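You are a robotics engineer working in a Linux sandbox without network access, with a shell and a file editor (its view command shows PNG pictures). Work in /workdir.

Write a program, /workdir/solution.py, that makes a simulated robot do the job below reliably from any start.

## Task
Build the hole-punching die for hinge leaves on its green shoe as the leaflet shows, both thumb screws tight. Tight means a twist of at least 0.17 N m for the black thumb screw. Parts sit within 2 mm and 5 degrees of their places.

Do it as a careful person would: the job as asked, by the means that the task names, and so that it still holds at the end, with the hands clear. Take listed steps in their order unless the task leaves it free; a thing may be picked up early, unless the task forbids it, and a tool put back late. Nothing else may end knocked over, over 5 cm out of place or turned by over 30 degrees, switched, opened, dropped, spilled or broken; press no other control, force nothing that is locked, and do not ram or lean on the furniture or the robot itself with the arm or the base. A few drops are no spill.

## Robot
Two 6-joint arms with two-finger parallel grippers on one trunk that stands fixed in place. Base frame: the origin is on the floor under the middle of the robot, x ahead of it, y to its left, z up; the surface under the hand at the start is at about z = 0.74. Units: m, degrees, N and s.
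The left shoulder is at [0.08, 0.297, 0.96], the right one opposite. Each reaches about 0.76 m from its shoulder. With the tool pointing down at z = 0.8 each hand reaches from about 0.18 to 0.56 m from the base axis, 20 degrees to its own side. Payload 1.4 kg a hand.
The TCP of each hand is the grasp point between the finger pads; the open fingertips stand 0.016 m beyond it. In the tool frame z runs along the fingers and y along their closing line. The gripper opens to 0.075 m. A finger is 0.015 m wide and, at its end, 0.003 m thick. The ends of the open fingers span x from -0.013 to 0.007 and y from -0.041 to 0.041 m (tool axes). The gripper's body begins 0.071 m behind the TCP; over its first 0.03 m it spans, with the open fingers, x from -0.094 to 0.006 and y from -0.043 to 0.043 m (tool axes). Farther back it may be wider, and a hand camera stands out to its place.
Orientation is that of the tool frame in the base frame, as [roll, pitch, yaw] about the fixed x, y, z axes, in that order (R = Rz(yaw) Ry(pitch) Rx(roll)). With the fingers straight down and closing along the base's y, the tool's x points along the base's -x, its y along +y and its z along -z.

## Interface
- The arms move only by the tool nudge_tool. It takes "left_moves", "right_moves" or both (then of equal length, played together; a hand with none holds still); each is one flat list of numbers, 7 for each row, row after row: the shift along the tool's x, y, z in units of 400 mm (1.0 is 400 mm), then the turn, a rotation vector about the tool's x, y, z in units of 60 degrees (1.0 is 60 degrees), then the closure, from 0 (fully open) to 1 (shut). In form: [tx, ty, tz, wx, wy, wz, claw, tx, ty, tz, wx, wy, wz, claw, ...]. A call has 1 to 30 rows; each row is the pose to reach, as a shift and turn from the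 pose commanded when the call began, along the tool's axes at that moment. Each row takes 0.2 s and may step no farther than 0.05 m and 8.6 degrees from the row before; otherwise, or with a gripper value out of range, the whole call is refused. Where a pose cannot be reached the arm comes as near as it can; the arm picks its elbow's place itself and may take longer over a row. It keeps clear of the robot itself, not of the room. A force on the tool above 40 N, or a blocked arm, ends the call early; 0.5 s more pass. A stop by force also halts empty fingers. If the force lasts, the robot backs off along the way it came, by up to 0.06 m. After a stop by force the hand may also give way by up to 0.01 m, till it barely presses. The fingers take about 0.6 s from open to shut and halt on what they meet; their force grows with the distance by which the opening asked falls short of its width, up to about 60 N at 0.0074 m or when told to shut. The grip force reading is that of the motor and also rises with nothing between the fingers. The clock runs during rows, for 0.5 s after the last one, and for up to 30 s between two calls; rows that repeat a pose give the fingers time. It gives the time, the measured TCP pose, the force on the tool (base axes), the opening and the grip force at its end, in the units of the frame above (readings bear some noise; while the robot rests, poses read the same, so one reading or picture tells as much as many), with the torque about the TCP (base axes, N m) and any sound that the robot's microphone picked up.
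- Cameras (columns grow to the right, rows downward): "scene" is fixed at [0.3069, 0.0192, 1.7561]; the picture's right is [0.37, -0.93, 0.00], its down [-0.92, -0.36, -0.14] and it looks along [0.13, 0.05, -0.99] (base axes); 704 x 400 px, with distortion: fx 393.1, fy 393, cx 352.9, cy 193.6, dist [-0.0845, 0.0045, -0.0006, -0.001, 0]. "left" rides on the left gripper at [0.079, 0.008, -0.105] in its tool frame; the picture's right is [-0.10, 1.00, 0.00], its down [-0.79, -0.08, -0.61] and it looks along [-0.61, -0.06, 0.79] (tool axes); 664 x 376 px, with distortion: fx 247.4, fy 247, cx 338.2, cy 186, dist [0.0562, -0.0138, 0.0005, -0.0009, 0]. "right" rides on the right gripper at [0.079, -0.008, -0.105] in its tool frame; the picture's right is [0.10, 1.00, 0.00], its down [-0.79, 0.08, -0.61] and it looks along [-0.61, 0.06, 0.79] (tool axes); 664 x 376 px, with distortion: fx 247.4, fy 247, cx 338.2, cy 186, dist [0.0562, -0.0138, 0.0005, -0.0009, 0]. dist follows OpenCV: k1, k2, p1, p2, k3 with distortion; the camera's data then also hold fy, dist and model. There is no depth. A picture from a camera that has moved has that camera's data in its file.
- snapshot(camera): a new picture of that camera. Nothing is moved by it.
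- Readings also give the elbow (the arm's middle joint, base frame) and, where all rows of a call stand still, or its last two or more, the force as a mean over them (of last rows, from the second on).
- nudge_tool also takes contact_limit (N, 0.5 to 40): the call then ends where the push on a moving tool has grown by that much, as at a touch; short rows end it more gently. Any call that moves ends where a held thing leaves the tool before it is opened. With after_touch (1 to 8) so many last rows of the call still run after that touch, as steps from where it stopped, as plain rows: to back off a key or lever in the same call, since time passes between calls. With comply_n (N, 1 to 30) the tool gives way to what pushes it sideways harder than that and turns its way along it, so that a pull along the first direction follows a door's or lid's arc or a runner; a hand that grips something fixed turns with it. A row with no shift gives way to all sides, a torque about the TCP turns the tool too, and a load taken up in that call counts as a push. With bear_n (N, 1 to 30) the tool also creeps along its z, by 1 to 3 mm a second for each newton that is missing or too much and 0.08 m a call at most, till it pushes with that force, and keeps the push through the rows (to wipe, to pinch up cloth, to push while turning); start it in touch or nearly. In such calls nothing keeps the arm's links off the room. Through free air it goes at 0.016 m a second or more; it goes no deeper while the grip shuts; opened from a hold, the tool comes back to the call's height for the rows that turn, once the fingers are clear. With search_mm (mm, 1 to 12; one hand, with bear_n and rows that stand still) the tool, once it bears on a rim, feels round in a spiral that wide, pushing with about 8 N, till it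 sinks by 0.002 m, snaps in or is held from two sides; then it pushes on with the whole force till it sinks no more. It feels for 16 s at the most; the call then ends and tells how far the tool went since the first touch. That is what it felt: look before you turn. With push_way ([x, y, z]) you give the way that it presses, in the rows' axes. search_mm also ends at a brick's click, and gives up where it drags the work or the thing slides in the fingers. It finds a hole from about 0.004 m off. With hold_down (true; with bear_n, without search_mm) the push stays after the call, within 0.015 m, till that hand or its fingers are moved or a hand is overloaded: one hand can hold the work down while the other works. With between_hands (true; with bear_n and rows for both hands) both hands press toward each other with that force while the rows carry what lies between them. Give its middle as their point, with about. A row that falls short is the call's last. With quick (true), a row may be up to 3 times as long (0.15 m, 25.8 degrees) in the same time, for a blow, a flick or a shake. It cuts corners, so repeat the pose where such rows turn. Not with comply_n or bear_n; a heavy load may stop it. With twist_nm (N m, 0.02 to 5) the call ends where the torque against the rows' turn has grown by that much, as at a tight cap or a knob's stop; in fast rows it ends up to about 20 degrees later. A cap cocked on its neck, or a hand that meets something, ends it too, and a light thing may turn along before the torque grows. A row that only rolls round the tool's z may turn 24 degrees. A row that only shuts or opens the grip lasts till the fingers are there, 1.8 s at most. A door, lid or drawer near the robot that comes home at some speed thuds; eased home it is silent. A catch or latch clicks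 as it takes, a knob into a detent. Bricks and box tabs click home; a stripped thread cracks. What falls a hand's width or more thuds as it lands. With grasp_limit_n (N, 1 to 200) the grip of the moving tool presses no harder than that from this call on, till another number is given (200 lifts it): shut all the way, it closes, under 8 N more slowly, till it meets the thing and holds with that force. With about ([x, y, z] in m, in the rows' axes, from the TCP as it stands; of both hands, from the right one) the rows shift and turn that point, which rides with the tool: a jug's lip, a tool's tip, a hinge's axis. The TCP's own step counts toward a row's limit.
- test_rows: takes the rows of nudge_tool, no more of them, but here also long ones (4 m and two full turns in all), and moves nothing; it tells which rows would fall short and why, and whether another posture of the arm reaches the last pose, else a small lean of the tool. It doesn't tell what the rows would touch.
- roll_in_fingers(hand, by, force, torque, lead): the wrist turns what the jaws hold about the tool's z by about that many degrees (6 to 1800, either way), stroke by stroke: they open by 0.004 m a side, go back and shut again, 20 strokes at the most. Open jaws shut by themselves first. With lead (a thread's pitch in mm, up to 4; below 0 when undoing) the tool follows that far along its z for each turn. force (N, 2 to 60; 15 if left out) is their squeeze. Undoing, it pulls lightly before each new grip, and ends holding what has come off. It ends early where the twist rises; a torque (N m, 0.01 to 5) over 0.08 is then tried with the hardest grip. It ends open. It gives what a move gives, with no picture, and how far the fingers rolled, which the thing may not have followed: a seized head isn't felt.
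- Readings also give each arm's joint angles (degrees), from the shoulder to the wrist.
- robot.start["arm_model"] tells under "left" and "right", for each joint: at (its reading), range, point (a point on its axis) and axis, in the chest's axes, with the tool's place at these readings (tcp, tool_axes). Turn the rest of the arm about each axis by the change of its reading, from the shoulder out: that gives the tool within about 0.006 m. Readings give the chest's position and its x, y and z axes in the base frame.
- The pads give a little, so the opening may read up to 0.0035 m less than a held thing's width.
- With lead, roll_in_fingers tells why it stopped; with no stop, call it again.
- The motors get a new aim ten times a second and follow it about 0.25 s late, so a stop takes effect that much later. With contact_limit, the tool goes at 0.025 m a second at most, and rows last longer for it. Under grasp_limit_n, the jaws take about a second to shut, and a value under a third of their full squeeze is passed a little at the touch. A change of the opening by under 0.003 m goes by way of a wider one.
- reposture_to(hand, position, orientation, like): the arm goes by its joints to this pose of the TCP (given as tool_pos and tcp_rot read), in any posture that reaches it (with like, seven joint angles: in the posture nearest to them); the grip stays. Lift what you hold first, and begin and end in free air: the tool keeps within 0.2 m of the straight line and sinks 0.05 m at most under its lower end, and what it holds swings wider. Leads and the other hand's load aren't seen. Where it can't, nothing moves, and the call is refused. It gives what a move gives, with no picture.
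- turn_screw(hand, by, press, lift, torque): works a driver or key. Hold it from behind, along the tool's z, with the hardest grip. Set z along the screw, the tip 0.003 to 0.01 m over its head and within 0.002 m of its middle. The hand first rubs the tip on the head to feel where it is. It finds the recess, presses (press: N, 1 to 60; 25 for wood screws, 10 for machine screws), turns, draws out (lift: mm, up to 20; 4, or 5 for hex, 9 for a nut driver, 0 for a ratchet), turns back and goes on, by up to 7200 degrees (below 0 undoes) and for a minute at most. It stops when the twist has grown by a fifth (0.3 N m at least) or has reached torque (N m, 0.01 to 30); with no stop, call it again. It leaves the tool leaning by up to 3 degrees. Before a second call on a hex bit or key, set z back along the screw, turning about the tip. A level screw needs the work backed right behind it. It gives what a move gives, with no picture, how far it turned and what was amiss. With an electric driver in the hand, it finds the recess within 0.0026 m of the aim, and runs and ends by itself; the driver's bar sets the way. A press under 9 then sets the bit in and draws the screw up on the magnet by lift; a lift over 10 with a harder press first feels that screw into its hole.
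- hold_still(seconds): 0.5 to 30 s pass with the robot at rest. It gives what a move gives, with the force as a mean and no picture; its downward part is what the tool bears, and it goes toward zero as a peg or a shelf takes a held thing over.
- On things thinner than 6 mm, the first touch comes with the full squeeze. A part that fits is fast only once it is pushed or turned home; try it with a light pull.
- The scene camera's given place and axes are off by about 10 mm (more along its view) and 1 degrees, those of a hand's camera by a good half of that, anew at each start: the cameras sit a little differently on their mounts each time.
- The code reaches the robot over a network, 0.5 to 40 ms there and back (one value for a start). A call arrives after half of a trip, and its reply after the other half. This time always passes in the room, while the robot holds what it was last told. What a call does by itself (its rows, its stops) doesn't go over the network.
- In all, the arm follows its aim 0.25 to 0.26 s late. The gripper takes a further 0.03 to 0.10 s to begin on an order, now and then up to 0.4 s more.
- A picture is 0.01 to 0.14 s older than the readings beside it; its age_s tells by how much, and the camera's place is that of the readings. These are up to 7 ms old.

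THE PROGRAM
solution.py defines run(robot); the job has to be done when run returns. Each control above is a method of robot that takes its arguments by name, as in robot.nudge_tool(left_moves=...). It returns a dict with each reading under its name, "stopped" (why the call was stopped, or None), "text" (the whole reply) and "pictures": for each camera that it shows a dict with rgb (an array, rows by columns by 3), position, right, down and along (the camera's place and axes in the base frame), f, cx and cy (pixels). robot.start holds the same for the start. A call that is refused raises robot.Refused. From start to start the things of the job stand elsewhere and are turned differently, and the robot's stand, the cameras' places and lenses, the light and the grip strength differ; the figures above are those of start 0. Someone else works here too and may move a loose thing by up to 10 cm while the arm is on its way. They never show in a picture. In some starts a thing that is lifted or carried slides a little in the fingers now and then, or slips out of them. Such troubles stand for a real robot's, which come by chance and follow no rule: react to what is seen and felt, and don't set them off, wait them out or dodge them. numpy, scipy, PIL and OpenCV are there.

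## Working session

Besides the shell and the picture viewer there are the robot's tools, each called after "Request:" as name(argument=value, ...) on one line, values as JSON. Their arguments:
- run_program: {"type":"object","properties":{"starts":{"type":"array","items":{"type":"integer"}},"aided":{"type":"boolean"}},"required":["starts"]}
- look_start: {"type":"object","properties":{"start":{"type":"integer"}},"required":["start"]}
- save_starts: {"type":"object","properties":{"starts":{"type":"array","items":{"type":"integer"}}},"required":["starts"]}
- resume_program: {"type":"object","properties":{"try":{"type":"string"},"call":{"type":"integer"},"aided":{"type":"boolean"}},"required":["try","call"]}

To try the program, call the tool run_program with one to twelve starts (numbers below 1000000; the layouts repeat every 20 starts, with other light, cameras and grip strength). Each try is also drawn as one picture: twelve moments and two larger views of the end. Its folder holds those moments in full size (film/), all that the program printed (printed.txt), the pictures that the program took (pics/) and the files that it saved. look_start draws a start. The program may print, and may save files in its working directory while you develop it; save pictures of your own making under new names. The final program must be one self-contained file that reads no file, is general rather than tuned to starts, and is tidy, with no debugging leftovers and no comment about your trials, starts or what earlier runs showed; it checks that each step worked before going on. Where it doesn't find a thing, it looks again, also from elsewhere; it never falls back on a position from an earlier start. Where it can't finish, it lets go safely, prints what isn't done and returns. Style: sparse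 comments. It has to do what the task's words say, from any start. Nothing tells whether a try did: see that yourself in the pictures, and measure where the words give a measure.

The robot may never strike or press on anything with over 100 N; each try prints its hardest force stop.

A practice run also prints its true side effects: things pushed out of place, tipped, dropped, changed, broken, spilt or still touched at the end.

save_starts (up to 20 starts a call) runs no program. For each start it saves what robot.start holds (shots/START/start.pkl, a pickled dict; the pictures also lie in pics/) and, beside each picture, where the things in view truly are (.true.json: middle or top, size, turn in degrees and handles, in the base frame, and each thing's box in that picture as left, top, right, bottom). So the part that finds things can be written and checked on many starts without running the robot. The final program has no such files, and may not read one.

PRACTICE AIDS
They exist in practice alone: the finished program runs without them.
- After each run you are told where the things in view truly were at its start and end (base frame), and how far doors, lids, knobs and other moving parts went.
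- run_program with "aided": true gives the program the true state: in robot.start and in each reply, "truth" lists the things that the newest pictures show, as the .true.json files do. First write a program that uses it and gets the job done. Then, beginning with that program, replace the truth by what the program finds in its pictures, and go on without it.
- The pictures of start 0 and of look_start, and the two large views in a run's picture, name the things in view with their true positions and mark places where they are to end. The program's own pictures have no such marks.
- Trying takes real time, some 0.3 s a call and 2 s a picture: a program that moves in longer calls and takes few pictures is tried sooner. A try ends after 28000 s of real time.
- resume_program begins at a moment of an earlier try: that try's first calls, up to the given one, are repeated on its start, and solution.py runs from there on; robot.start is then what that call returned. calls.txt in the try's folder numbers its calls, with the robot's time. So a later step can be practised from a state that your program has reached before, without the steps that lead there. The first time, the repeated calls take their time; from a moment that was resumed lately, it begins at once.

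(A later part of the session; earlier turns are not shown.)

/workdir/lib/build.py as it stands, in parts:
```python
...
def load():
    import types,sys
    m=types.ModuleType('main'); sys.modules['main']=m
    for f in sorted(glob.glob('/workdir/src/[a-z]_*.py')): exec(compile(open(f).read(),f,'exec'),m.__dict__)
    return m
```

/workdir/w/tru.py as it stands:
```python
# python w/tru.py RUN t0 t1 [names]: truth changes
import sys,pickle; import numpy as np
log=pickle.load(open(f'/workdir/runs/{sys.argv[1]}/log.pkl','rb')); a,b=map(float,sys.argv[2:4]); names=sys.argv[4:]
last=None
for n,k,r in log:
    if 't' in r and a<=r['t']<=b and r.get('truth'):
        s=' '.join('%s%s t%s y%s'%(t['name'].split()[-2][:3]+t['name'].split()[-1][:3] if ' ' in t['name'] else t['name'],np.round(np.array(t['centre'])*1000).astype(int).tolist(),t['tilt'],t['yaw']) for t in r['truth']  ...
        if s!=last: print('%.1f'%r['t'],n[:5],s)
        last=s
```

```bash
cd /workdir; awk '$1>=500 && $1<=1100' runs/032_start100/out.txt | cut -c1-190 | head -190
```

```text
 500    lower [ 0.9  1.4 -0.2]
 500    look [0.57] spring [0.587 0.18  0.74 ] lean 1.5
 501    grip 22.30
 503    look [0.71] foot [16.3 -0.1 37.7] axis [30.  -0.2] sd [0.3 0.1 0.3]
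 503  PUT cost 0.96 True foot [16.3 -0.1 37.7] axis [30.  -0.2] sd [0.3 0.1 0.3]
 519    look [0.67 0.70] foot [16.7 -0.3 37.1] axis [29.8 -0.4] sd [0.3 0.1 0.3]
 522    landed [ 2.3  0.6 -0.0] 0.85 aim [ 0.0  0.0  0.0] trim [-0.8  0.6  0.0]
 525    landed [ 0.4  0.5 -0.0] 0.94 aim [ 0.0  0.0  0.0] trim [-1.7  0.4  0.0]
 527    pressed [ 1.7 -1.5 -0.0] 0.77 [-0.5  0.6  6.3]
 528    look [0.67 0.81] foot [16.5 -0.3 37.1] axis [29.9 -0.5] sd [0.3 0.1 0.3]
 528    seen [ 3.6  1.3 -0.0] -0.09 cocked 0.00
 531    landed [ 1.9 -0.5 -0.0] 0.80 aim [-0.1 -0.0 -0.0] trim [-1.9  0.2  0.0]
 534    landed [-2.3  1.1 -0.0] 1.08 aim [-0.1 -0.0 -0.0] trim [-2.7  0.4  0.0]
 537    landed [-1.7  0.9 -0.0] 4.97 aim [-0.1 -0.0 -0.0] trim [-1.8 -0.1  0.0]
 538    pressed [-3.6  1.6 -0.0] 16.11 [ 1.3 -0.5  1.4]
 544    pushed [-0.4 -2.7 -0.7] [ 0.7 -1.5 13.9]
 545    look [0.60 0.64] foot [17.6 -0.4 36.9] axis [31.5 -0.5] sd [0.3 0.2 0.3]
 545    seen [-2.7  2.2 -0.0] 75.11 cocked 0.00
 548    look [0.84 0.68] spring [ 0.497 -0.048  0.762] lean 2.4
 548    left at [-1.2  0.2  0.1] 2.37
 548 TAKE punch plate [ 0.478 -0.247  0.757] lean 1.0 arm 1 cost 5.50 1.79 tilt 30.22
 558    look [0.57] punch plate [ 0.478 -0.247  0.757] lean 1.0
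 562    lower [ 2.3 -1.1  3.8]
 565    lower [ 0.1  0.4 -0.6]
 565    look [0.49] punch plate [ 0.478 -0.247  0.757] lean 1.0
 566    grip 41.90
 568    look [0.58] foot [ 3.7  0.2 15.7] axis [29.9  0.6] sd [0.2 0.1 0.2]
 568  PUT cost 1.21 True foot [ 3.7  0.2 15.7] axis [29.9  0.6] sd [0.2 0.1 0.2]
 578    look [0.65 0.66] foot [ 4.1  0.2 15.2] axis [30.1  0.7] sd [0.1 0.1 0.2]
 581    landed [-2.2 -1.3 -0.1] 1.63 aim [ 0.0  0.0  0.0] trim [-0.4 -0.7  0.2]
 584    landed [-1.6  0.3  0.3] 1.72 aim [ 0.0  0.0  0.0] trim [ 0.5 -0.2  0.2]
 587    landed [-1.7 -1.1  0.1] 1.55 aim [ 0.0  0.0  0.0] trim [ 1.1 -0.3  0.0]
 590    landed [-1.3 -1.6 -0.1] 1.76 aim [ 0.0  0.0  0.0] trim [ 1.8  0.1  0.0]
 593    landed [-0.5 -1.6 -0.1] 1.62 aim [ 0.0  0.0  0.0] trim [ 2.3  0.7  0.0]
 594    pressed [-0.6 -1.3 -0.3] 1.67 [-3.9 -2.6  1.9]
 598    swayed [-3.2 -4.5 -0.4] 0.63 [-2.8 -1.5 -0.1]
 599    look [0.66 0.64] foot [ 4.   0.3 15.5] axis [29.9  0.6] sd [0.1 0.1 0.2]
 599    seen [-2.0 -6.1 -0.6] 0.54 cocked 0.19
 602    landed [-0.3 -0.6 -0.2] 1.51 aim [-0.0 -0.1 -0.1] trim [ 2.5  1.4  0.1]
 604    pressed [-0.1 -0.3 -0.3] 1.70 [-2.1 -1.6  2.7]
 608    swayed [-0.9  0.0 -0.3] 0.45 [ 4.3  2.1  3.0]
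 609    look [0.66 0.64] foot [ 3.9  0.3 15.6] axis [29.8  0.7] sd [0.1 0.1 0.2]
 609    seen [-2.1  0.0 -0.2] 0.81 cocked 0.16
 612    landed [-1.4 -0.5 -0.2] 1.77 aim [-0.0 -0.1 -0.1] trim [ 2.6  1.6  0.1]
 613    pressed [-1.1  0.5 -0.2] 1.68 [-0.9 -1.2  1.9]
 617    swayed [-1.7 -0.9 -0.2] 0.75 [ 2.9  1.3  3.0]
 618    look [0.66 0.64] foot [ 3.9  0.3 15.7] axis [29.5  0.6] sd [0.1 0.1 0.2]
 618    seen [-1.2 -1.7 -0.3] 0.95 cocked 0.06
 621    landed [ 0.2  0.5  0.1] 2.05 aim [ 0.0  0.1 -0.1] trim [ 3.1  1.7  0.2]
 623    pressed [ 0.1  0.6 -0.1] 2.17 [-3.3 -2.8  2.2]
 626    swayed [ 0.4 -1.4 -0.2] 0.92 [ 4.5  1.7  3.5]
 628    look [0.65 0.64] foot [ 3.9  0.3 15.7] axis [29.5  0.6] sd [0.1 0.1 0.2]
 628    seen [ 0.9 -2.3 -0.5] 1.07 cocked 0.03
 631    landed [-0.3 -0.0  0.3] 2.13 aim [ 0.0  0.1 -0.1] trim [ 3.0  1.6  0.1]
 632    pressed [ 0.6  0.8 -0.1] 2.00 [-2.1 -2.0  1.7]
 636    swayed [-0.5  0.5 -0.0] 0.89 [ 0.700  0.140  0.720]
 637    look [0.65 0.61] foot [ 3.9  0.4 15.7] axis [29.4  0.6] sd [0.1 0.1 0.2]
 637    seen [-0.1  0.1 -0.1] 1.16 cocked 0.07
 640    landed [ 0.9  1.0 -0.0] 2.36 aim [-0.1 -0.1  0.1] trim [ 3.2  1.6  0.0]
 642    pressed [ 1.0  1.5 -0.3] 2.23 [ 1.8  0.7  4.3]
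 645    swayed [ 0.6  0.3 -0.4] 1.17 [ 4.3  2.5  4.1]
 646    look [0.66 0.63] foot [ 3.9  0.4 15.7] axis [29.4  0.5] sd [0.1 0.1 0.2]
 646    seen [ 0.5  0.1 -0.4] 1.49 cocked 0.06
 650    landed [ 0.6 -0.6 -0.3] 2.24 aim [-0.4  0.2  0.1] trim [ 2.7  1.2  0.1]
 651    pressed [ 0.7 -0.0 -0.4] 2.14 [-3.4 -2.7  2.3]
 655    swayed [-0.3 -1.1 -0.4] 1.26 [-1.2 -0.8  0.4]
 656    look [0.67 0.65] foot [ 3.8  0.3 15.7] axis [29.   0.5] sd [0.1 0.1 0.2]
 656    seen [ 0.1 -2.1 -0.7] 1.32 cocked 0.06
 659    landed [-0.5  1.0  0.5] 2.22 aim [-0.4  0.2  0.1] trim [ 2.3  1.5  0.2]
 660    pressed [-0.9  1.1  0.3] 8.64 [ 0.6 -0.3  0.1]
 660    look [0.66 0.65] foot [ 3.4  0.4 16.1] axis [23.3  0.9] sd [0.1 0.1 0.2]
 660    ends 8.75 7.04
 664    swayed [-2.4  1.5  0.2] 8.94 [-4.4 -2.5 -1.6]
 664    look [0.65 0.62] foot [ 3.3  0.4 16.2] axis [23.2  1.1] sd [0.1 0.1 0.2]
 664    ends 9.15 7.19
 668    swayed [-1.9  0.6  1.0] 10.80 [ 2.6  0.6  1.4]
 668    look [0.65 0.59] foot [ 3.2  0.4 16.3] axis [21.9  1.1] sd [0.1 0.1 0.2]
 668    ends 10.89 8.76
 670    look [0.66 0.60] foot [ 3.1  0.4 16.4] axis [21.8  1.2] sd [0.1 0.1 0.2]
 670    seen [-0.995  0.476  0.846] 11.02 cocked 8.81
 675    landed [-0.3 -1.7 -0.1] 1.89 aim [-0.3 -0.1  0.1] trim [ 2.3  1.2  0.1]
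 676    pressed [-0.2 -1.0 -0.1] 2.02 [-3.7 -3.3  3.1]
 680    swayed [-2.3 -2.0 -0.0] 1.06 [-4.5 -2.4 -0.9]
 681    look [0.65 0.67] foot [ 3.1  0.4 16.5] axis [21.7  1.4] sd [0.1 0.1 0.2]
 681    seen [-1.9 -2.7 -0.3] 0.81 cocked 0.38
 684    landed [ 0.2  2.0  0.1] 1.86 aim [-0.3 -0.1  0.1] trim [ 2.3  1.8  0.1]
 687    landed [ 0.1  2.1  0.3] 1.98 aim [-0.3 -0.1  0.1] trim [ 2.1  0.9  0.1]
 690    landed [-1.6 -0.6  0.0] 1.82 aim [-0.3 -0.1  0.1] trim [ 2.0  0.0  0.0]
 692    pressed [-0.8 -0.0  0.0] 2.07 [-1.4 -1.9  3.6]
 696    swayed [-1.9 -0.3  0.1] 1.27 [-2.1 -1.2 -0.4]
 697    look [0.66 0.69] foot [ 3.1  0.4 16.6] axis [21.9  1.4] sd [0.1 0.1 0.2]
 697    seen [-2.5 -0.2  0.1] 1.45 cocked 0.09
 698 TROUBLE  the punch plate does not go in
 698  PUT cost 17.24 [ 0.428 -0.246  0.759] foot [ 3.1  0.4 16.6] axis [21.9  1.4] sd [0.1 0.1 0.2]
 720    look [0.61 0.54] foot [ 3.2  0.3 15.9] axis [21.5  0.9] sd [0.1 0.1 0.2]
 728    look [0.65 0.64] punch plate [ 0.426 -0.247  0.758] lean 0.9
 755 GUIDE pillar [0.498 0.096 0.745] lean 0.6 0.59 drawn 0.12 [ 0.498  0.094  0.760]
 791 GUIDE pillar [ 0.498 -0.048  0.745] lean 0.8 0.59 drawn 0.39 [ 0.498 -0.049  0.760]
 791 TAKE punch plate [ 0.426 -0.247  0.758] lean 0.8 arm 1 cost 6.25 1.66 tilt 29.84
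 795    look [0.64] punch plate [ 0.426 -0.247  0.758] lean 0.8
 799    lower [ 1.6 -0.5  1.6]
 802    lower [ 0.7 -0.7  0.7]
 802    look [0.62] punch plate [ 0.426 -0.246  0.758] lean 0.7
 804    grip 41.70
 806    look [0.66] foot [ 4.7  0.1 17.3] axis [29.8  0.3] sd [0.1 0.1 0.2]
 806  PUT cost 1.27 True foot [ 4.7  0.1 17.3] axis [29.8  0.3] sd [0.1 0.1 0.2]
 816    look [0.65 0.66] foot [ 5.   0.1 16.8] axis [30.   0.2] sd [0.1 0.1 0.2]
 819    landed [-0.2 -2.3 -0.5] 1.75 aim [ 0.0  0.0  0.0] trim [ 2.5  0.2  0.0]
 822    landed [ 0.8 -2.1  0.0] 1.91 aim [ 0.0  0.0  0.0] trim [ 2.6  1.1  0.2]
 825    landed [-0.2  0.4 -0.0] 1.94 aim [ 0.0  0.0  0.0] trim [ 2.3  2.0  0.2]
 826    pressed [ 0.7  1.3 -0.0] 2.16 [-7.0 -4.1  1.3]
 830    swayed [-1.3  0.6  0.0] 1.47 [-0.3 -0.2 -0.5]
 831    look [0.68 0.68] foot [ 4.9  0.2 16.8] axis [29.4  0.1] sd [0.1 0.1 0.2]
 831    seen [-2.1  0.6 -0.1] 1.71 cocked 0.40
 834    landed [ 0.9  2.5  0.2] 1.98 aim [ 0.0  0.0 -0.1] trim [ 2.3  1.8  0.2]
 838    landed [ 0.1  0.6  0.1] 2.08 aim [ 0.0  0.0 -0.1] trim [ 2.0  0.9  0.1]
 839    pressed [ 0.7  0.9  0.0] 2.06 [ 0.4 -0.6  3.5]
 843    swayed [-1.0  0.7  0.1] 1.36 [-1.7 -1.4  0.3]
 844    look [0.67 0.67] foot [ 5.   0.2 17. ] axis [29.6  0.2] sd [0.1 0.1 0.2]
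 844    seen [-0.4  0.4  0.1] 1.20 cocked 0.03
 847    landed [-0.4 -1.0 -0.2] 1.69 aim [ 0.2 -0.2 -0.2] trim [ 1.9  0.6  0.0]
 848    pressed [-0.2 -0.2 -0.5] 1.67 [ 1.7  0.4  4.6]
 852    swayed [ 0.5  0.1 -0.3] 0.67 [ 5.2  2.8  3.5]
 853    look [0.67 0.65] foot [ 5.   0.3 17. ] axis [29.7  0.3] sd [0.1 0.1 0.2]
 853    seen [ 0.7 -0.9 -0.4] 1.16 cocked 0.08
 856    landed [ 0.5  0.6  0.0] 2.11 aim [ 0.2 -0.0 -0.1] trim [ 2.2  1.0  0.1]
 858    pressed [ 0.9  1.4 -0.4] 2.05 [ 4.0  1.8  6.5]
 862    swayed [-2.2 -0.8 -0.6] 8.60 [ 1.3  0.3 -1.6]
 862    look [0.66 0.59] foot [ 4.4  0.3 17.6] axis [23.1  0.4] sd [0.1 0.1 0.2]
 862    ends 9.64 7.55
 866    swayed [-2.3 -1.8 -0.7] 11.64 [-5.8 -2.8 -2.0]
 866    look [0.63 0.54] foot [ 4.3  0.3 17.7] axis [22.1  0.3] sd [0.1 0.1 0.2]
 866    ends 11.30 8.61
 869    pushed [  2.9   1.3  16.1] [-1.0 -2.9 10.6]
 870    look [0.20 0.15] foot [ 4.3  0.3 17.7] axis [22.1  0.3] sd [0.6 0.2 0.5]
 870    look [0.67 0.59] foot [ 3.6  0.2 18.3] axis [15.9 -0.1] sd [0.1 0.1 0.2]
 870    seen [ 1.8  0.6 -0.4] 11.65 cocked 8.94
 870 TROUBLE  a pose is out of reach
 870  PUT cost 18.05 [ 0.320  0.000  0.740] foot [ 3.6  0.2 18.3] axis [15.9 -0.1] sd [0.1 0.1 0.2]
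 879 TROUBLE  stopped in row 11 (right hand): the arm was blocked; the commanded pose is now the measured one
 881  PUT cost 16.70 [ 0.408 -0.246  0.759] foot [ 3.6  0.2 18.3] axis [15.9 -0.1] sd [0.1 0.1 0.2]
 897    look [0.67 0.61] foot [-0.5  0.1 24.2] axis [-6.8  0. ] sd [0.2 0.1 0.2]
 919    look [0.58 0.70] foot [-0.3  0.2 23.8] axis [-7.1  0.2] sd [0.2 0.1 0.2]
 926    look [0.68 0.76] punch plate [ 0.407 -0.244  0.759] lean 2.1
 952 GUIDE pillar [0.498 0.096 0.746] lean 0.8 0.58 drawn 0.34 [ 0.498  0.096  0.760]
 987 GUIDE pillar [ 0.498 -0.048  0.745] lean 0.7 0.61 drawn 0.34 [ 0.498 -0.048  0.761]
 987 TAKE punch plate [ 0.407 -0.244  0.759] lean 1.9 arm 1 cost 8.32 1.65 tilt 29.87
 992    look [0.60] punch plate [ 0.407 -0.244  0.758] lean 1.8
 996    lower [ 1.7 -1.1  1.8]
 999    lower [ 0.420 -0.659  0.876]
 999    look [0.57] punch plate [ 0.407 -0.243  0.758] lean 1.3
1000    grip 42.00
1002    look [0.61] foot [ 5.2  0.  17.1] axis [29.8 -0.8] sd [0.1 0.1 0.2]
1002  PUT cost 1.48 True foot [ 5.2  0.  17.1] axis [29.8 -0.8] sd [0.1 0.1 0.2]
1012    look [0.70 0.68] foot [ 5.3 -0.1 16.8] axis [29.9 -1.8] sd [0.1 0.1 0.2]
1015    landed [-0.5  0.3 -0.1] 2.35 aim [ 0.0  0.0  0.0] trim [ 2.0  0.7  0.0]
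1017    pressed [ 0.2  1.0 -0.4] 2.18 [ 4.5  1.8  6.8]
1021    swayed [-1.3  0.4 -0.4] 1.40 [-0.6  0.0  0.4]
1022    look [0.68 0.68] foot [ 5.3 -0.  16.8] axis [30.3 -1.8] sd [0.1 0.1 0.2]
1022    seen [-0.3 -0.6 -0.5] 0.65 cocked 0.16
1025    landed [ 2.1 -0.0 -0.2] 1.67 aim [ 0.2  0.1  0.1] trim [ 2.2  0.6  0.1]
1028    landed [ 1.2  2.0  0.1] 1.67 aim [ 0.2  0.1  0.1] trim [ 1.5  0.6  0.2]
1031    landed [-1.5 -1.0  0.1] 1.36 aim [ 0.2  0.1  0.1] trim [ 1.1 -0.1  0.2]
1034    landed [-1.3  0.9  0.5] 4.49 aim [ 0.2  0.1  0.1] trim [ 1.7  0.3  0.2]
1036    pressed [-1.4  0.9  0.4] 5.72 [-4.7 -3.3  0.5]
1036    look [0.68 0.69] foot [ 4.9  0.1 17. ] axis [27.5 -1.3] sd [0.1 0.1 0.2]
1036    ends 4.93 4.01
1040    swayed [-2.1 -0.9 -0.1] 9.25 [ 4.0  1.4  1.9]
1040    look [0.65 0.69] foot [ 4.5  0.1 17.4] axis [22.7 -1.1] sd [0.1 0.1 0.2]
1040    ends 10.22 9.73
1043    swayed [-2.9 -2.4 -0.4] 11.60 [-1.3 -1.3  0.5]
1043    look [0.66 0.66] foot [ 4.5  0.1 17.4] axis [22. -1.] sd [0.1 0.1 0.2]
1043    ends 11.57 10.72
1045    look [0.66 0.68] foot [ 4.4  0.1 17.5] axis [22. -1.] sd [0.1 0.1 0.2]
1045    seen [-2.1 -3.7 -0.1] 11.81 cocked 11.01
1045 TROUBLE  a pose is out of reach
1045  PUT cost 18.48 [ 0.428 -0.246  0.759] foot [ 4.4  0.1 17.5] axis [22. -1.] sd [0.1 0.1 0.2]
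1049 TROUBLE  stopped in row 14 (right hand): the force on the tool passed its limit at 42 N (the readings are from after the stop); the commanded pose is now the measured one
1051  PUT cost 18.31 [ 0.488 -0.246  0.759] foot [ 4.4  0.1 17.5] axis [22. -1.] sd [0.1 0.1 0.2]
1054 TROUBLE  stopped in row 7 (right hand): the held thing left the tool; the commanded pose is now the measured one
1054 TROUBLE  the punch plate is not where it should be
1089 GUIDE pillar [0.498 0.096 0.745] lean 0.6 0.61 drawn 0.34 [ 0.498  0.096  0.762]
```

```bash
cd /workdir; python - <<'E'
import pickle
log=pickle.load(open('runs/032_start100/log.pkl','rb'))
for n,k,r in log:
    if r.get('truth') and 575<r.get('t',0)<580:
        for t in r['truth']:
            if 'pillar' in t['name'] or 'punch plate' in t['name']: print(t)
        break
E
python w/tru.py 032_start100 400 700 pillar "punch plate" | cut -c1-200 | head -90
```

```text
{'name': 'guide pillar', 'centre': [0.505, -0.047, 0.791], 'size': [0.012, 0.012, 0.092], 'yaw': -142.0, 'tilt': 0, 'foot_top_z': [0.745, 0.837]}
{'name': 'guide pillar', 'centre': [0.505, 0.097, 0.791], 'size': [0.012, 0.012, 0.092], 'yaw': -103.0, 'tilt': 0, 'foot_top_z': [0.745, 0.837]}
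{'name': 'silver punch plate', 'centre': [0.499, 0.019, 0.865], 'size': [0.174, 0.042, 0.01], 'yaw': -89.0, 'tilt': 2, 'foot_top_z': [0.857, 0.873]}
400.0 nudge guipil[535, 380, 794] t0 y-90.0 guipil[504, 97, 791] t1 y-105.0 punpla[485, -247, 763] t0 y-86.0
401.2 nudge guipil[535, 380, 794] t0 y-90.0 guipil[505, 97, 791] t0 y-105.0 punpla[485, -247, 763] t0 y-86.0
414.1 nudge guipil[535, 380, 839] t0 y-90.0 guipil[505, 97, 791] t0 y-105.0 punpla[485, -247, 763] t0 y-86.0
424.5 nudge guipil[503, -45, 827] t1 y-140.0 guipil[505, 97, 791] t0 y-105.0 punpla[485, -247, 763] t0 y-86.0
432.6 nudge guipil[507, -45, 808] t0 y-139.0 guipil[505, 97, 791] t0 y-105.0 punpla[485, -247, 763] t0 y-86.0
438.4 nudge guipil[505, -46, 805] t1 y-139.0 guipil[505, 97, 791] t0 y-105.0 punpla[485, -247, 763] t0 y-86.0
439.9 nudge guipil[505, -47, 793] t0 y-139.0 guipil[505, 97, 791] t0 y-105.0 punpla[485, -247, 763] t0 y-86.0
441.2 nudge guipil[504, -47, 791] t1 y-139.0 guipil[505, 97, 791] t0 y-105.0 punpla[485, -247, 763] t0 y-86.0
445.1 nudge guipil[505, -47, 791] t0 y-139.0 guipil[505, 97, 791] t0 y-105.0 punpla[485, -247, 763] t0 y-86.0
477.9 nudge guipil[505, -47, 791] t0 y-139.0 guipil[505, 98, 791] t1 y-105.0 punpla[485, -247, 763] t0 y-86.0
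479.4 nudge guipil[505, -47, 791] t0 y-139.0 guipil[503, 98, 791] t4 y-104.0 punpla[485, -247, 763] t0 y-86.0
482.9 nudge guipil[505, -47, 791] t0 y-139.0 guipil[504, 98, 791] t2 y-103.0 punpla[485, -247, 763] t0 y-86.0
486.9 nudge guipil[505, -47, 791] t0 y-139.0 guipil[505, 97, 791] t0 y-103.0 punpla[485, -247, 763] t0 y-86.0
522.1 nudge guipil[506, -48, 791] t2 y-139.0 guipil[505, 97, 791] t0 y-103.0 punpla[485, -247, 763] t0 y-86.0
525.2 nudge guipil[506, -47, 791] t1 y-139.0 guipil[505, 97, 791] t0 y-103.0 punpla[485, -247, 763] t0 y-86.0
526.8 nudge guipil[506, -48, 791] t2 y-139.0 guipil[505, 97, 791] t0 y-103.0 punpla[485, -247, 763] t0 y-86.0
530.9 nudge guipil[506, -48, 791] t3 y-139.0 guipil[505, 97, 791] t0 y-103.0 punpla[485, -247, 763] t0 y-86.0
534.0 nudge guipil[505, -47, 791] t1 y-139.0 guipil[505, 97, 791] t0 y-103.0 punpla[485, -247, 763] t0 y-86.0
537.0 nudge guipil[504, -46, 791] t2 y-140.0 guipil[505, 97, 791] t0 y-103.0 punpla[485, -247, 763] t0 y-86.0
538.5 nudge guipil[503, -45, 791] t4 y-141.0 guipil[505, 97, 791] t0 y-103.0 punpla[485, -247, 763] t0 y-86.0
542.0 nudge guipil[504, -46, 791] t2 y-142.0 guipil[505, 97, 791] t0 y-103.0 punpla[485, -247, 763] t0 y-86.0
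545.8 nudge guipil[505, -47, 791] t0 y-142.0 guipil[505, 97, 791] t0 y-103.0 punpla[485, -247, 763] t0 y-86.0
568.2 nudge guipil[505, -47, 791] t0 y-142.0 guipil[505, 97, 791] t0 y-103.0 punpla[478, -247, 789] t2 y-86.0
572.9 nudge guipil[505, -47, 791] t0 y-142.0 guipil[505, 97, 791] t0 y-103.0 punpla[498, 20, 865] t2 y-89.0
577.6 nudge guipil[505, -47, 791] t0 y-142.0 guipil[505, 97, 791] t0 y-103.0 punpla[499, 19, 865] t2 y-89.0
580.9 nudge guipil[506, -46, 791] t2 y-143.0 guipil[507, 99, 791] t4 y-102.0 punpla[506, 22, 842] t1 y-91.0
583.8 nudge guipil[505, -47, 791] t1 y-142.0 guipil[506, 99, 791] t3 y-101.0 punpla[507, 23, 842] t0 y-90.0
586.9 nudge guipil[505, -47, 791] t0 y-142.0 guipil[507, 99, 791] t4 y-101.0 punpla[506, 22, 842] t0 y-91.0
589.9 nudge guipil[505, -46, 791] t2 y-142.0 guipil[506, 98, 791] t3 y-101.0 punpla[507, 21, 842] t0 y-91.0
592.8 nudge guipil[505, -46, 791] t2 y-142.0 guipil[507, 98, 791] t4 y-101.0 punpla[508, 21, 842] t0 y-91.0
594.3 nudge guipil[505, -46, 791] t2 y-143.0 guipil[507, 99, 791] t4 y-101.0 punpla[508, 22, 842] t0 y-91.0
598.0 nudge guipil[504, -48, 791] t1 y-142.0 guipil[506, 97, 791] t1 y-101.0 punpla[505, 18, 842] t1 y-91.0
602.4 nudge guipil[506, -45, 791] t3 y-143.0 guipil[506, 98, 791] t3 y-101.0 punpla[507, 23, 842] t0 y-91.0
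604.0 nudge guipil[506, -45, 791] t3 y-143.0 guipil[507, 99, 791] t3 y-101.0 punpla[507, 23, 842] t0 y-91.0
607.7 nudge guipil[505, -46, 791] t2 y-144.0 guipil[505, 97, 791] t1 y-102.0 punpla[505, 24, 842] t0 y-91.0
608.8 nudge guipil[505, -46, 791] t2 y-144.0 guipil[504, 97, 791] t1 y-102.0 punpla[505, 24, 842] t0 y-91.0
611.9 nudge guipil[505, -46, 791] t1 y-144.0 guipil[507, 98, 791] t4 y-102.0 punpla[506, 23, 842] t0 y-91.0
613.4 nudge guipil[506, -46, 791] t2 y-144.0 guipil[507, 99, 791] t4 y-102.0 punpla[506, 24, 842] t0 y-91.0
617.1 nudge guipil[505, -47, 791] t1 y-144.0 guipil[506, 98, 791] t3 y-102.0 punpla[505, 23, 842] t0 y-91.0
621.3 nudge guipil[505, -45, 791] t3 y-144.0 guipil[506, 99, 791] t3 y-102.0 punpla[508, 23, 842] t0 y-91.0
626.5 nudge guipil[505, -46, 791] t2 y-144.0 guipil[506, 98, 791] t2 y-102.0 punpla[507, 22, 842] t0 y-91.0
627.7 nudge guipil[505, -46, 791] t1 y-144.0 guipil[506, 98, 791] t2 y-102.0 punpla[507, 22, 842] t0 y-91.0
630.7 nudge guipil[505, -46, 791] t2 y-144.0 guipil[506, 98, 791] t2 y-102.0 punpla[507, 23, 842] t0 y-90.0
632.2 nudge guipil[505, -46, 791] t2 y-144.0 guipil[506, 98, 791] t3 y-102.0 punpla[507, 24, 842] t0 y-91.0
636.0 nudge guipil[504, -46, 791] t2 y-144.0 guipil[505, 98, 791] t2 y-102.0 punpla[506, 24, 842] t0 y-90.0
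637.1 nudge guipil[505, -46, 791] t2 y-144.0 guipil[505, 98, 791] t2 y-102.0 punpla[506, 24, 842] t0 y-90.0
640.1 nudge guipil[506, -46, 791] t2 y-144.0 guipil[506, 99, 791] t3 y-101.0 punpla[508, 24, 842] t0 y-91.0
641.7 nudge guipil[506, -46, 791] t2 y-144.0 guipil[506, 99, 791] t3 y-101.0 punpla[508, 25, 842] t0 y-91.0
645.4 nudge guipil[504, -48, 791] t2 y-144.0 guipil[505, 98, 791] t3 y-102.0 punpla[506, 24, 842] t0 y-91.0
649.6 nudge guipil[506, -46, 791] t2 y-144.0 guipil[506, 98, 791] t2 y-101.0 punpla[507, 22, 842] t0 y-91.0
654.8 nudge guipil[505, -47, 791] t0 y-144.0 guipil[506, 97, 791] t1 y-101.0 punpla[506, 21, 842] t1 y-91.0
655.9 nudge guipil[505, -47, 791] t0 y-144.0 guipil[506, 97, 791] t1 y-101.0 punpla[506, 21, 842] t0 y-91.0
659.0 nudge guipil[505, -47, 791] t0 y-144.0 guipil[506, 99, 791] t3 y-101.0 punpla[505, 24, 842] t0 y-90.0
660.5 nudge guipil[505, -47, 791] t0 y-144.0 guipil[506, 99, 791] t3 y-102.0 punpla[505, 24, 835] t6 y-90.0
664.4 nudge guipil[504, -47, 791] t1 y-146.0 guipil[505, 98, 791] t2 y-101.0 punpla[503, 24, 834] t6 y-90.0
668.2 nudge guipil[504, -48, 791] t2 y-147.0 guipil[505, 97, 791] t1 y-101.0 punpla[503, 23, 832] t7 y-90.0
671.3 nudge guipil[503, -48, 791] t3 y-146.0 guipil[503, 96, 791] t3 y-101.0 punpla[502, 22, 824] t1 y-90.0
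674.6 nudge guipil[505, -46, 791] t2 y-146.0 guipil[506, 98, 791] t2 y-102.0 punpla[504, 21, 842] t1 y-91.0
676.2 nudge guipil[505, -45, 791] t2 y-146.0 guipil[506, 98, 791] t3 y-102.0 punpla[504, 21, 842] t1 y-91.0
679.9 nudge guipil[507, -48, 791] t3 y-146.0 guipil[506, 97, 791] t1 y-102.0 punpla[502, 20, 842] t1 y-91.0
681.0 nudge guipil[505, -47, 791] t0 y-146.0 guipil[505, 97, 791] t1 y-102.0 punpla[502, 20, 843] t1 y-91.0
684.0 nudge guipil[505, -46, 791] t2 y-146.0 guipil[506, 98, 791] t3 y-102.0 punpla[504, 25, 842] t1 y-91.0
687.2 nudge guipil[505, -47, 791] t0 y-146.0 guipil[506, 99, 791] t4 y-102.0 punpla[504, 25, 842] t1 y-91.0
690.3 nudge guipil[505, -47, 791] t0 y-146.0 guipil[507, 99, 791] t4 y-102.0 punpla[502, 22, 842] t1 y-91.0
691.8 nudge guipil[505, -47, 791] t0 y-146.0 guipil[507, 99, 791] t4 y-102.0 punpla[503, 23, 842] t1 y-91.0
695.6 nudge guipil[505, -47, 791] t0 y-146.0 guipil[505, 96, 791] t1 y-102.0 punpla[502, 23, 842] t1 y-91.0
696.7 nudge guipil[505, -47, 791] t0 y-146.0 guipil[505, 96, 791] t1 y-102.0 punpla[501, 23, 842] t1 y-91.0
698.3 nudge guipil[505, -47, 791] t0 y-146.0 guipil[505, 97, 791] t0 y-102.0 punpla[498, 20, 848] t1 y-91.0
```

```bash
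cd /workdir; grep -n "SHAPES\b" -A60 src/a_geo.py | sed -n 1,130p
```

```text
319:SHAPES = {
320-    'shoe': Shape([block(40, 98, -22, 0), block(50, 125, -22, -17)]
321-                  + [Solid(block(7, 7, -17, -11).points / MM + c) for c in corners((-37, 37), (-112, 112), (0,))],
322-                  [rectangle(40, 98, 0, 6), rectangle(50, 125, -17, 8), rectangle(40, 98, -17, 10)],
323-                  [(0, y, 0, r) for at, r in ((0, 2.65), (26, 2.65), (46, 3.9), (72, 5.95)) for y in {at, -at}]),
324-    'rack': Shape([block(76, 104, -23, 0)], [rectangle(76, 104, 0, 8), rectangle(76, 104, -23, 12)],
325-                  [(x, y, 0, r) for x, y, r in RACK_HOLES[:5]]),
326-    'tray': Shape([block(117.5, 100, -18, -12), block(103, 5, -12, 0, 35), block(103, 5, -12, 0, -35)],
327-                  [rectangle(117.5, 100, -12, 10), rectangle(103, 5, 0, 10, 35), rectangle(103, 5, 0, 10, -35)]),
328-    'leaflet': Shape([Solid(np.vstack([corners((0, 280), (-212, 212), (0,)), corners((140,), (-212, 212), (263,))]))],
329-                     [segment((0, -212, 0), (0, 212, 0), 10)] + [segment((0, y, 0), (94, y, 176.6), 10) for y in (-212, 212)]),
330-    'dowel': Turned([(2.4, 0, 4, 1.6), (4, 1.6, 4, 34.4), (4, 34.4, 2.4, 36)], [], .014),
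331-    'pillar': Turned([(4.3, 0, 6, 1.7), (6, 1.7, 6, 90.3), (6, 90.3, 4.3, 92)], [], .08),
332-    'bush': Turned([(6.3, 0, 6.9, .7), (6.9, .7, 6.9, 19)], [19], .02, 3),
333-    'spring': Turned([(10, .4, 11.3, 2.4), (11.3, 2.4, 11.3, 43.4), (11.3, 43.4, 10, 45.4)], [], .04),
334-    'punch': Turned([(2.5, 0, 2.5, 6), (2.5, 6, 4, 9.5), (4, 9.5, 4, 33), (6, 33, 6, 40.4), (6, 40.4, 5.4, 41)], [41], .018),
335-    'screw': Turned([(3, 0, 4, 1.2), (4, 1.2, 4, 20), (7, 20, 7, 29), (12.15, 29, 12.15, 38), (12.15, 38, 11.3, 39)], [20], .03),
336-    'die plate': Plate(40, 114, 10, ((0, 7.2), (26, 7.2), (46, 4.2)), .3),
337-    'punch plate': Plate(42, 174, 10, ((0, 4.2), (26, 4.2), (46, 3.5), (72, 6.3)), .2),
338-    'top plate': Plate(42, 174, 15, ((46, 4.3), (72, 6.3)), .3),
339-}
340-
341-# One finger in mm, y outward from its pad.
342-FINGER_OUTLINE = np.array([[-54.8, 2.3, -40], [-34.1, 1.1, -15], [-7, -.1, 16], [4.5, -.1, 16], [6, .2, 16],
343-                           [6, 2.7, 16], [5.6, 7.8, -10.5], [5.6, 22.1, -45]])
344-FINGER_SECTIONS = [corners((-7, 6), (0, 2.8), (16,)), corners((-30, 6), (0, 7.8), (-10.5,)),
345-                   corners((-84, 6), (0, 33), (-71,))]
346-PADS = np.array([0, 0, 10 * MM])
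347-FINGER_SOLIDS = {sign: [Solid(np.vstack(FINGER_SECTIONS[i:i + 2]) * [1, sign, 1]) for i in (0, 1)] for sign in (1, -1)}
348-
349-
350-class Relief:
351-    """The height of the things over a patch of the table."""
352-
353-    def __init__(self, bodies, centre=(.5, 0), half=(.45, .7), cell=3 * MM, floor=TABLE):
354-        self.cell, self.corner = cell, np.array(centre[:2]) - half
355-        self.size = (2 * np.array(half) / cell).astype(int)
356-        self.maps = {0: np.full(self.size, floor, np.float32)}
357-        for body in bodies:
358-            p, R, _ = body.pose()
359-            for solid in body.shape.solids:
360-                self.add(solid, p, R)
361-
362-    def cells(self, X):
363-        return ((X[..., :2] - self.corner) / self.cell + .5).astype(np.int32).clip(0, self.size - 1)
364-
365-    def add(self, solid, p, R):
366-        cells = self.cells(solid.points @ R.T + p)
367-        (i0, j0), (i1, j1) = cells.min(0), cells.max(0) + 1
368-        x, y = np.ogrid[i0:i1, j0:j1]
369-        top, bottom = np.inf, -np.inf
370-        for n, d in zip(solid.normals @ R.T, solid.offsets):
371-            room = -d - n[0] * (x * self.cell + self.corner[0] - p[0]) - n[1] * (y * self.cell + self.corner[1] - p[1])
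372-            if n[2] > -1e-6:
373-                top = np.minimum(top, room / max(n[2], 1e-6))
374-            else:
375-                bottom = np.maximum(bottom, room / n[2])
376-        patch = self.maps[0][i0:i1, j0:j1]
377-        patch[:] = np.where(top >= bottom, np.maximum(patch, top + p[2]), patch)
378-
379-    def height(self, X, margin=0):
```

```bash
cd /workdir; cat src/b_see.py | sed -n 175,422p
```

```text
    shift, uv, normal, weight, source = (x[::thin] for x in (shift, uv, normal, weight, source))
    flat = shift.reshape(-1, len(S))
    values, vectors = np.linalg.eigh(flat.T @ flat / len(uv))
    wide = values > .8 ** 2
    if not wide.any():
        return np.zeros(len(S))
    pixels, basis = np.sqrt(values[wide]), vectors[:, wide]
    modes = (flat @ basis).T.astype(np.float32)
    best = np.zeros((1, len(pixels)))
    widest = float(pixels.max())
    stages = [(np.inf, 3, int(np.clip(8 * widest ** 2, 100, 2500)))] if widest > 2.5 else []
    stages += [(6, 3, 400)] * (widest > 6) + [(3, 3, 300)] * (widest > 6) + [(2, 1.2, 250), (1, 1.2, 150)]
    for spread, blur, count in stages:
        steps = random.normal(size=(count, len(pixels))) * np.minimum(1.2, spread / pixels)
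        trials = np.vstack([best, best[random.integers(len(best), size=count)] + steps])
        at = uv + (trials.astype(np.float32) @ modes).reshape(len(trials), -1, 2)
        score = -.25 * (trials ** 2).sum(1)
        for view in dict.fromkeys(o.view for o in outlines):
            k = source == id(view)
            score += view.agreement(at[:, k], normal[k], blur) @ weight[k] * thin if k.any() else 0
        best = trials[np.argsort(-score)[:12 if spread > 3 else 4]]
    return root @ basis @ best[0]


# ---------------------------------------------------------------- estimate

class Body:
    """A thing with its pose: in the room, or in the tool frame of the arm that holds it."""

    def __init__(self, world, kind, p, R, covariance):
        self.world, self.kind, self.shape = world, kind, SHAPES[kind]
        self.p, self.R = np.array(p, float), R
        self.holder = None
        self.seat = None
        self.tight = False
        self.misses = 0
        self.slot = world.add_states(covariance)

    def pose(self):
        A = np.zeros((6, len(self.world.P)))
        if self.holder is None:
            A[:, self.slot] = np.eye(6)
            return self.p, self.R, A
        p, R, tool = self.holder.tool()
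        A[:, self.slot] = twice(R)
        return p + R @ self.p, R @ self.R, A + lever(R @ self.p) @ tool

    def point(self, x=0., y=0., z=0.):
        p, R, _ = self.pose()
        return p + R @ [x, y, z]

    def middle(self):
        return self.point(*self.shape.centre)

    def correct(self, change):
        self.p, self.R = self.p + change[self.slot][:3], rot(change[self.slot][3:]) @ self.R

    def reverse(self):
        """Takes the top of an even part for its foot."""
        step, A = self.R[:, 2] * self.shape.height, self.pose()[2]
        self.p, self.R = self.p + step, self.R @ turned(1, 180)
        self.world.redefine(self.slot, lever(step) @ A)

    def certainty(self, views):
        return certainty([view.outlines[self] for view in views if self in view.outlines])

    def loosen(self, shift, turn):
        """Adds uncertainty, in mm and degrees: in the room's axes, or in the tool's and about the pads."""
        A = lever(self.p - PADS) if self.holder else np.eye(6)
        self.world.P[self.slot, self.slot] += A @ spread_of(shift, turn) @ A.T

    def tie(self, base, point, shift, turn):
        """Takes in that the body sits square on a point of another, within so many mm and degrees."""
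        (p, R, A), (bp, bR, bA) = self.pose(), base.pose()
        error = np.r_[bp + bR @ point - p, swing(R[:, 2], bR[:, 2]) if self.shape.round else rotvec(bR @ R.T)]
        self.world.observe(A - lever(p - bp) @ bA, error, np.sqrt(np.diag(spread_of(shift, turn))))

    def rest_at(self, height, angle):
        """Takes in that the middle of a round body lies at this height, and that its axis leans by this angle."""
        p, R, A = self.pose()
        r, axis = R @ self.shape.centre, R[:, 2]
        error = np.r_[height - (p + r)[2], swing(axis, yawed(bearing(axis)) @ turned(1, angle)[:, 2])]
        fixed = EYE[:2] if angle % 180 == 0 else unit(cross(UP, axis))[None]
        self.world.observe(np.vstack([lever(r)[2] @ A, fixed @ A[3:]]), np.r_[error[0], fixed @ error[1:]],
                           [.3 * MM] + [.3 * DEG] * len(fixed))

    def touch(self, guide, height):
        """Takes in that the body's foot bears on another body at this height."""
        (p, _, A), (gp, _, gA) = self.pose(), guide.pose()
        self.world.observe((A - lever(p - gp) @ gA)[2:3], [height - p[2]], .8 * MM)

    def centre_in_hand(self):
        """Takes in that the closing fingers have centred the body, and squared it unless it lay far askew."""
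        self.loosen([.5, 3, .4], [8, 1, 8])
        axes = self.R.T[2:] if self.shape.round else self.R.T[1:]
        r = axes.T @ axes @ (PADS - self.p)
        A = np.zeros((len(axes) + 1, len(self.world.P)))
        A[0, self.slot], A[1:, self.slot] = lever(r)[1], np.c_[0 * axes, cross(axes, EYE[1])]
        wedged = max(norm(axes[:, 1]) - 4 * DEG, 0) * (not self.shape.round)
        self.world.observe(A, -np.r_[(self.p + r)[1], axes[:, 1]], [.15 * MM + .005 * wedged] + [.3 * DEG + .6 * wedged] * len(axes))

    def pass_to(self, holder):
        p, R, A = self.pose()
        if holder is not None:
            tp, tR, tool = holder.tool()
            p, R, A = tR.T @ (p - tp), tR.T @ R, twice(tR.T) @ (A - lever(p - tp) @ tool)
        self.p, self.R, self.holder = p, R, holder
        self.world.redefine(self.slot, A)


def spread_of(shift, turn):
    return np.diag(np.r_[np.ones(3) * shift * MM, np.ones(3) * turn * DEG] ** 2)


class World:
    def __init__(self):
        self.P = np.zeros((0, 0))
        self.arms, self.bodies, self.doubts = [], [], []
        self.random = np.random.default_rng(0)

    def add_states(self, covariance):
        slot = slice(len(self.P), len(self.P) + len(covariance))
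        self.P = np.pad(self.P, (0, len(covariance)))
        self.P[slot, slot] = covariance
        return slot

    def add(self, kind, p, R, shift, turn):
        self.bodies.append(Body(self, kind, p, R, spread_of(shift, turn)))
        return self.bodies[-1]

    def suppose(self, kind, p, R):
        """Adds a part as found by a search."""
        if not SHAPES[kind].round:
            return self.add(kind, p, R, 2, 1)
        return self.add(kind, p, R, *(([2, 2, .4], [.6, .6, 2]) if abs(R[2, 2]) < .7 else ([2, 2, 1], 2)))

    def doubt(self, body):
        """Forgets a body; it takes more to believe in one at this place again."""
        self.bodies.remove(body)
        self.doubts.append((body.kind, body.middle()))

    def doubted(self, kind, middle):
        return sum(k == kind and norm(middle - other) < .012 for k, other in self.doubts)

    def all(self, kind):
        return [b for b in self.bodies if b.kind == kind]

    def lying(self, but=None):
        """The bodies that no hand holds."""
        return [b for b in self.bodies if not b.holder and b is not but]

    def redefine(self, slot, A):
        self.P[slot] = A @ self.P
        self.P[:, slot] = self.P @ A.T

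    def correct(self, change):
        for thing in self.arms + self.bodies:
            thing.correct(change)

    def observe(self, A, error, sigma):
        """Takes in that A times the change of the state is error, give or take sigma."""
        PA = self.P @ A.T
        gain = PA @ np.linalg.inv(A @ PA + np.diag(np.ones(len(A)) * np.square(sigma)))
        self.correct(gain @ error)
        self.P -= gain @ PA.T
        self.P = (self.P + self.P.T) / 2

    def outlines(self, view, bodies):
        view.locate()
        poses = {b: b.pose() for b in self.bodies}
        found = []
        for body in bodies:
            p, R, _ = poses[body]
            if norm(p - view.p) < (.45 if body.shape.round else .7):
                found.append(Outline(view, body, poses[body], *body.shape.edges((view.p - p) @ R)))
        found = [o for o in found if len(o.X) >= 8]
        if not found:
            return []
        X = np.vstack([o.X for o in found])
        owner = np.concatenate([np.full(len(o.X), id(o.body)) for o in found])
        seen = np.ones(len(X), bool)
        for body, (p, R, _) in poses.items():
            near = seen & (norm(cross(unit(X - view.p), p + R @ body.shape.centre - view.p), axis=1) < body.shape.reach + MM)
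            for chosen, margin in ((near & (owner == id(body)), -.2 * MM), (near & (owner != id(body)), .6 * MM * body.shape.round - .1 * MM)):
                for solid in body.shape.solids if chosen.any() else ():
                    seen[chosen] &= ~solid.hides((view.p - p) @ R, (X[chosen] - p) @ R, margin)
        for arm in self.arms:
            for solid, p, R in arm.solids(view.state if arm is view.arm else None, arm is not view.arm):
                seen &= ~solid.hides((view.p - p) @ R, (X - p) @ R, MM)
        for o in found:
            o.keep(seen[owner == id(o.body)])
        found = [o for o in found if len(o.X) >= 8]
        for o in found:
            o.prepare()
        return [o for o in found if o.weight.sum() > 4]

    def align(self, outlines):
        """The twists that fit the outlines to their picture, with what the filter needs to take them in."""
        A = np.vstack([o.A for o in outlines])
        PA = self.P @ A.T
        S = A @ PA
        blocks = [slice(6 * i, 6 * i + 6) for i in range(len(outlines))]
        for o, k in zip(outlines, blocks):
            S[k, k] += spread_of(.6 * norm(o.origin - o.view.p), .03)
        own = np.array([np.sqrt(np.trace(o.shift.mean(0) @ S[k, k] @ o.shift.mean(0).T)) for o, k in zip(outlines, blocks)])
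        twists = rough_twists(outlines, S, self.random) if own.max() > 1.5 else np.zeros(len(S))
        for radius in (4, 3, 2, 2) if own.max() > 1.5 else (3, 2, 2):
            H, b = np.zeros_like(S), np.zeros(len(S))
            for o, k in zip(outlines, blocks):
                Hk, bk = o.match(twists[k], radius)
                if radius > 2 or o.fit > .25:
                    H[k, k], b[k] = Hk, bk
            M = np.linalg.inv(np.eye(len(S)) + H @ S)
            twists = S @ M @ b
        for o, k in zip(outlines, blocks):
            o.twist = twists[k]
        return PA @ M @ b, PA @ M @ H @ PA.T

    def fit(self, views, bodies):
        """Corrects the estimate by some pictures, each of which keeps the outlines that it shows."""
        for last in (False, False, True):
            outlines = [o for view in views for o in self.outlines(view, bodies)]
            if not outlines:
                return
            change, learnt = self.align(outlines)
            self.correct(change)
            if last or max(abs(o.shift @ o.twist).max() for o in outlines) < 6:
                break
        self.P -= (learnt + learnt.T) / 2
        for o in outlines:
            o.view.locate()
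            o.view.outlines[o.body] = o

    def trial(self, kind, p, R, views):
        """How well some views bear out a part near this pose, and the pose that fits them. Nothing is taken in."""
        P, body = self.P, self.suppose(kind, p, R)
        outlines = [o for view in views for o in self.outlines(view, [body])]
        if outlines:
            body.correct(self.align(outlines)[0])
        self.P = P
        self.bodies.remove(body)
        return certainty(outlines), body.p, body.R

    def has_room(self, shape, middle, but=None):
        """Whether a part with its middle here keeps out of the other parts."""
        room = max(shape.shaft - 2 * MM, 3 * MM) if shape.round else 3 * MM
        return all(solid.distance((middle - b.pose()[0]) @ b.pose()[1]) > room
                   for b in self.bodies if b.kind not in FIXTURES and b is not but for solid in b.shape.solids)
```

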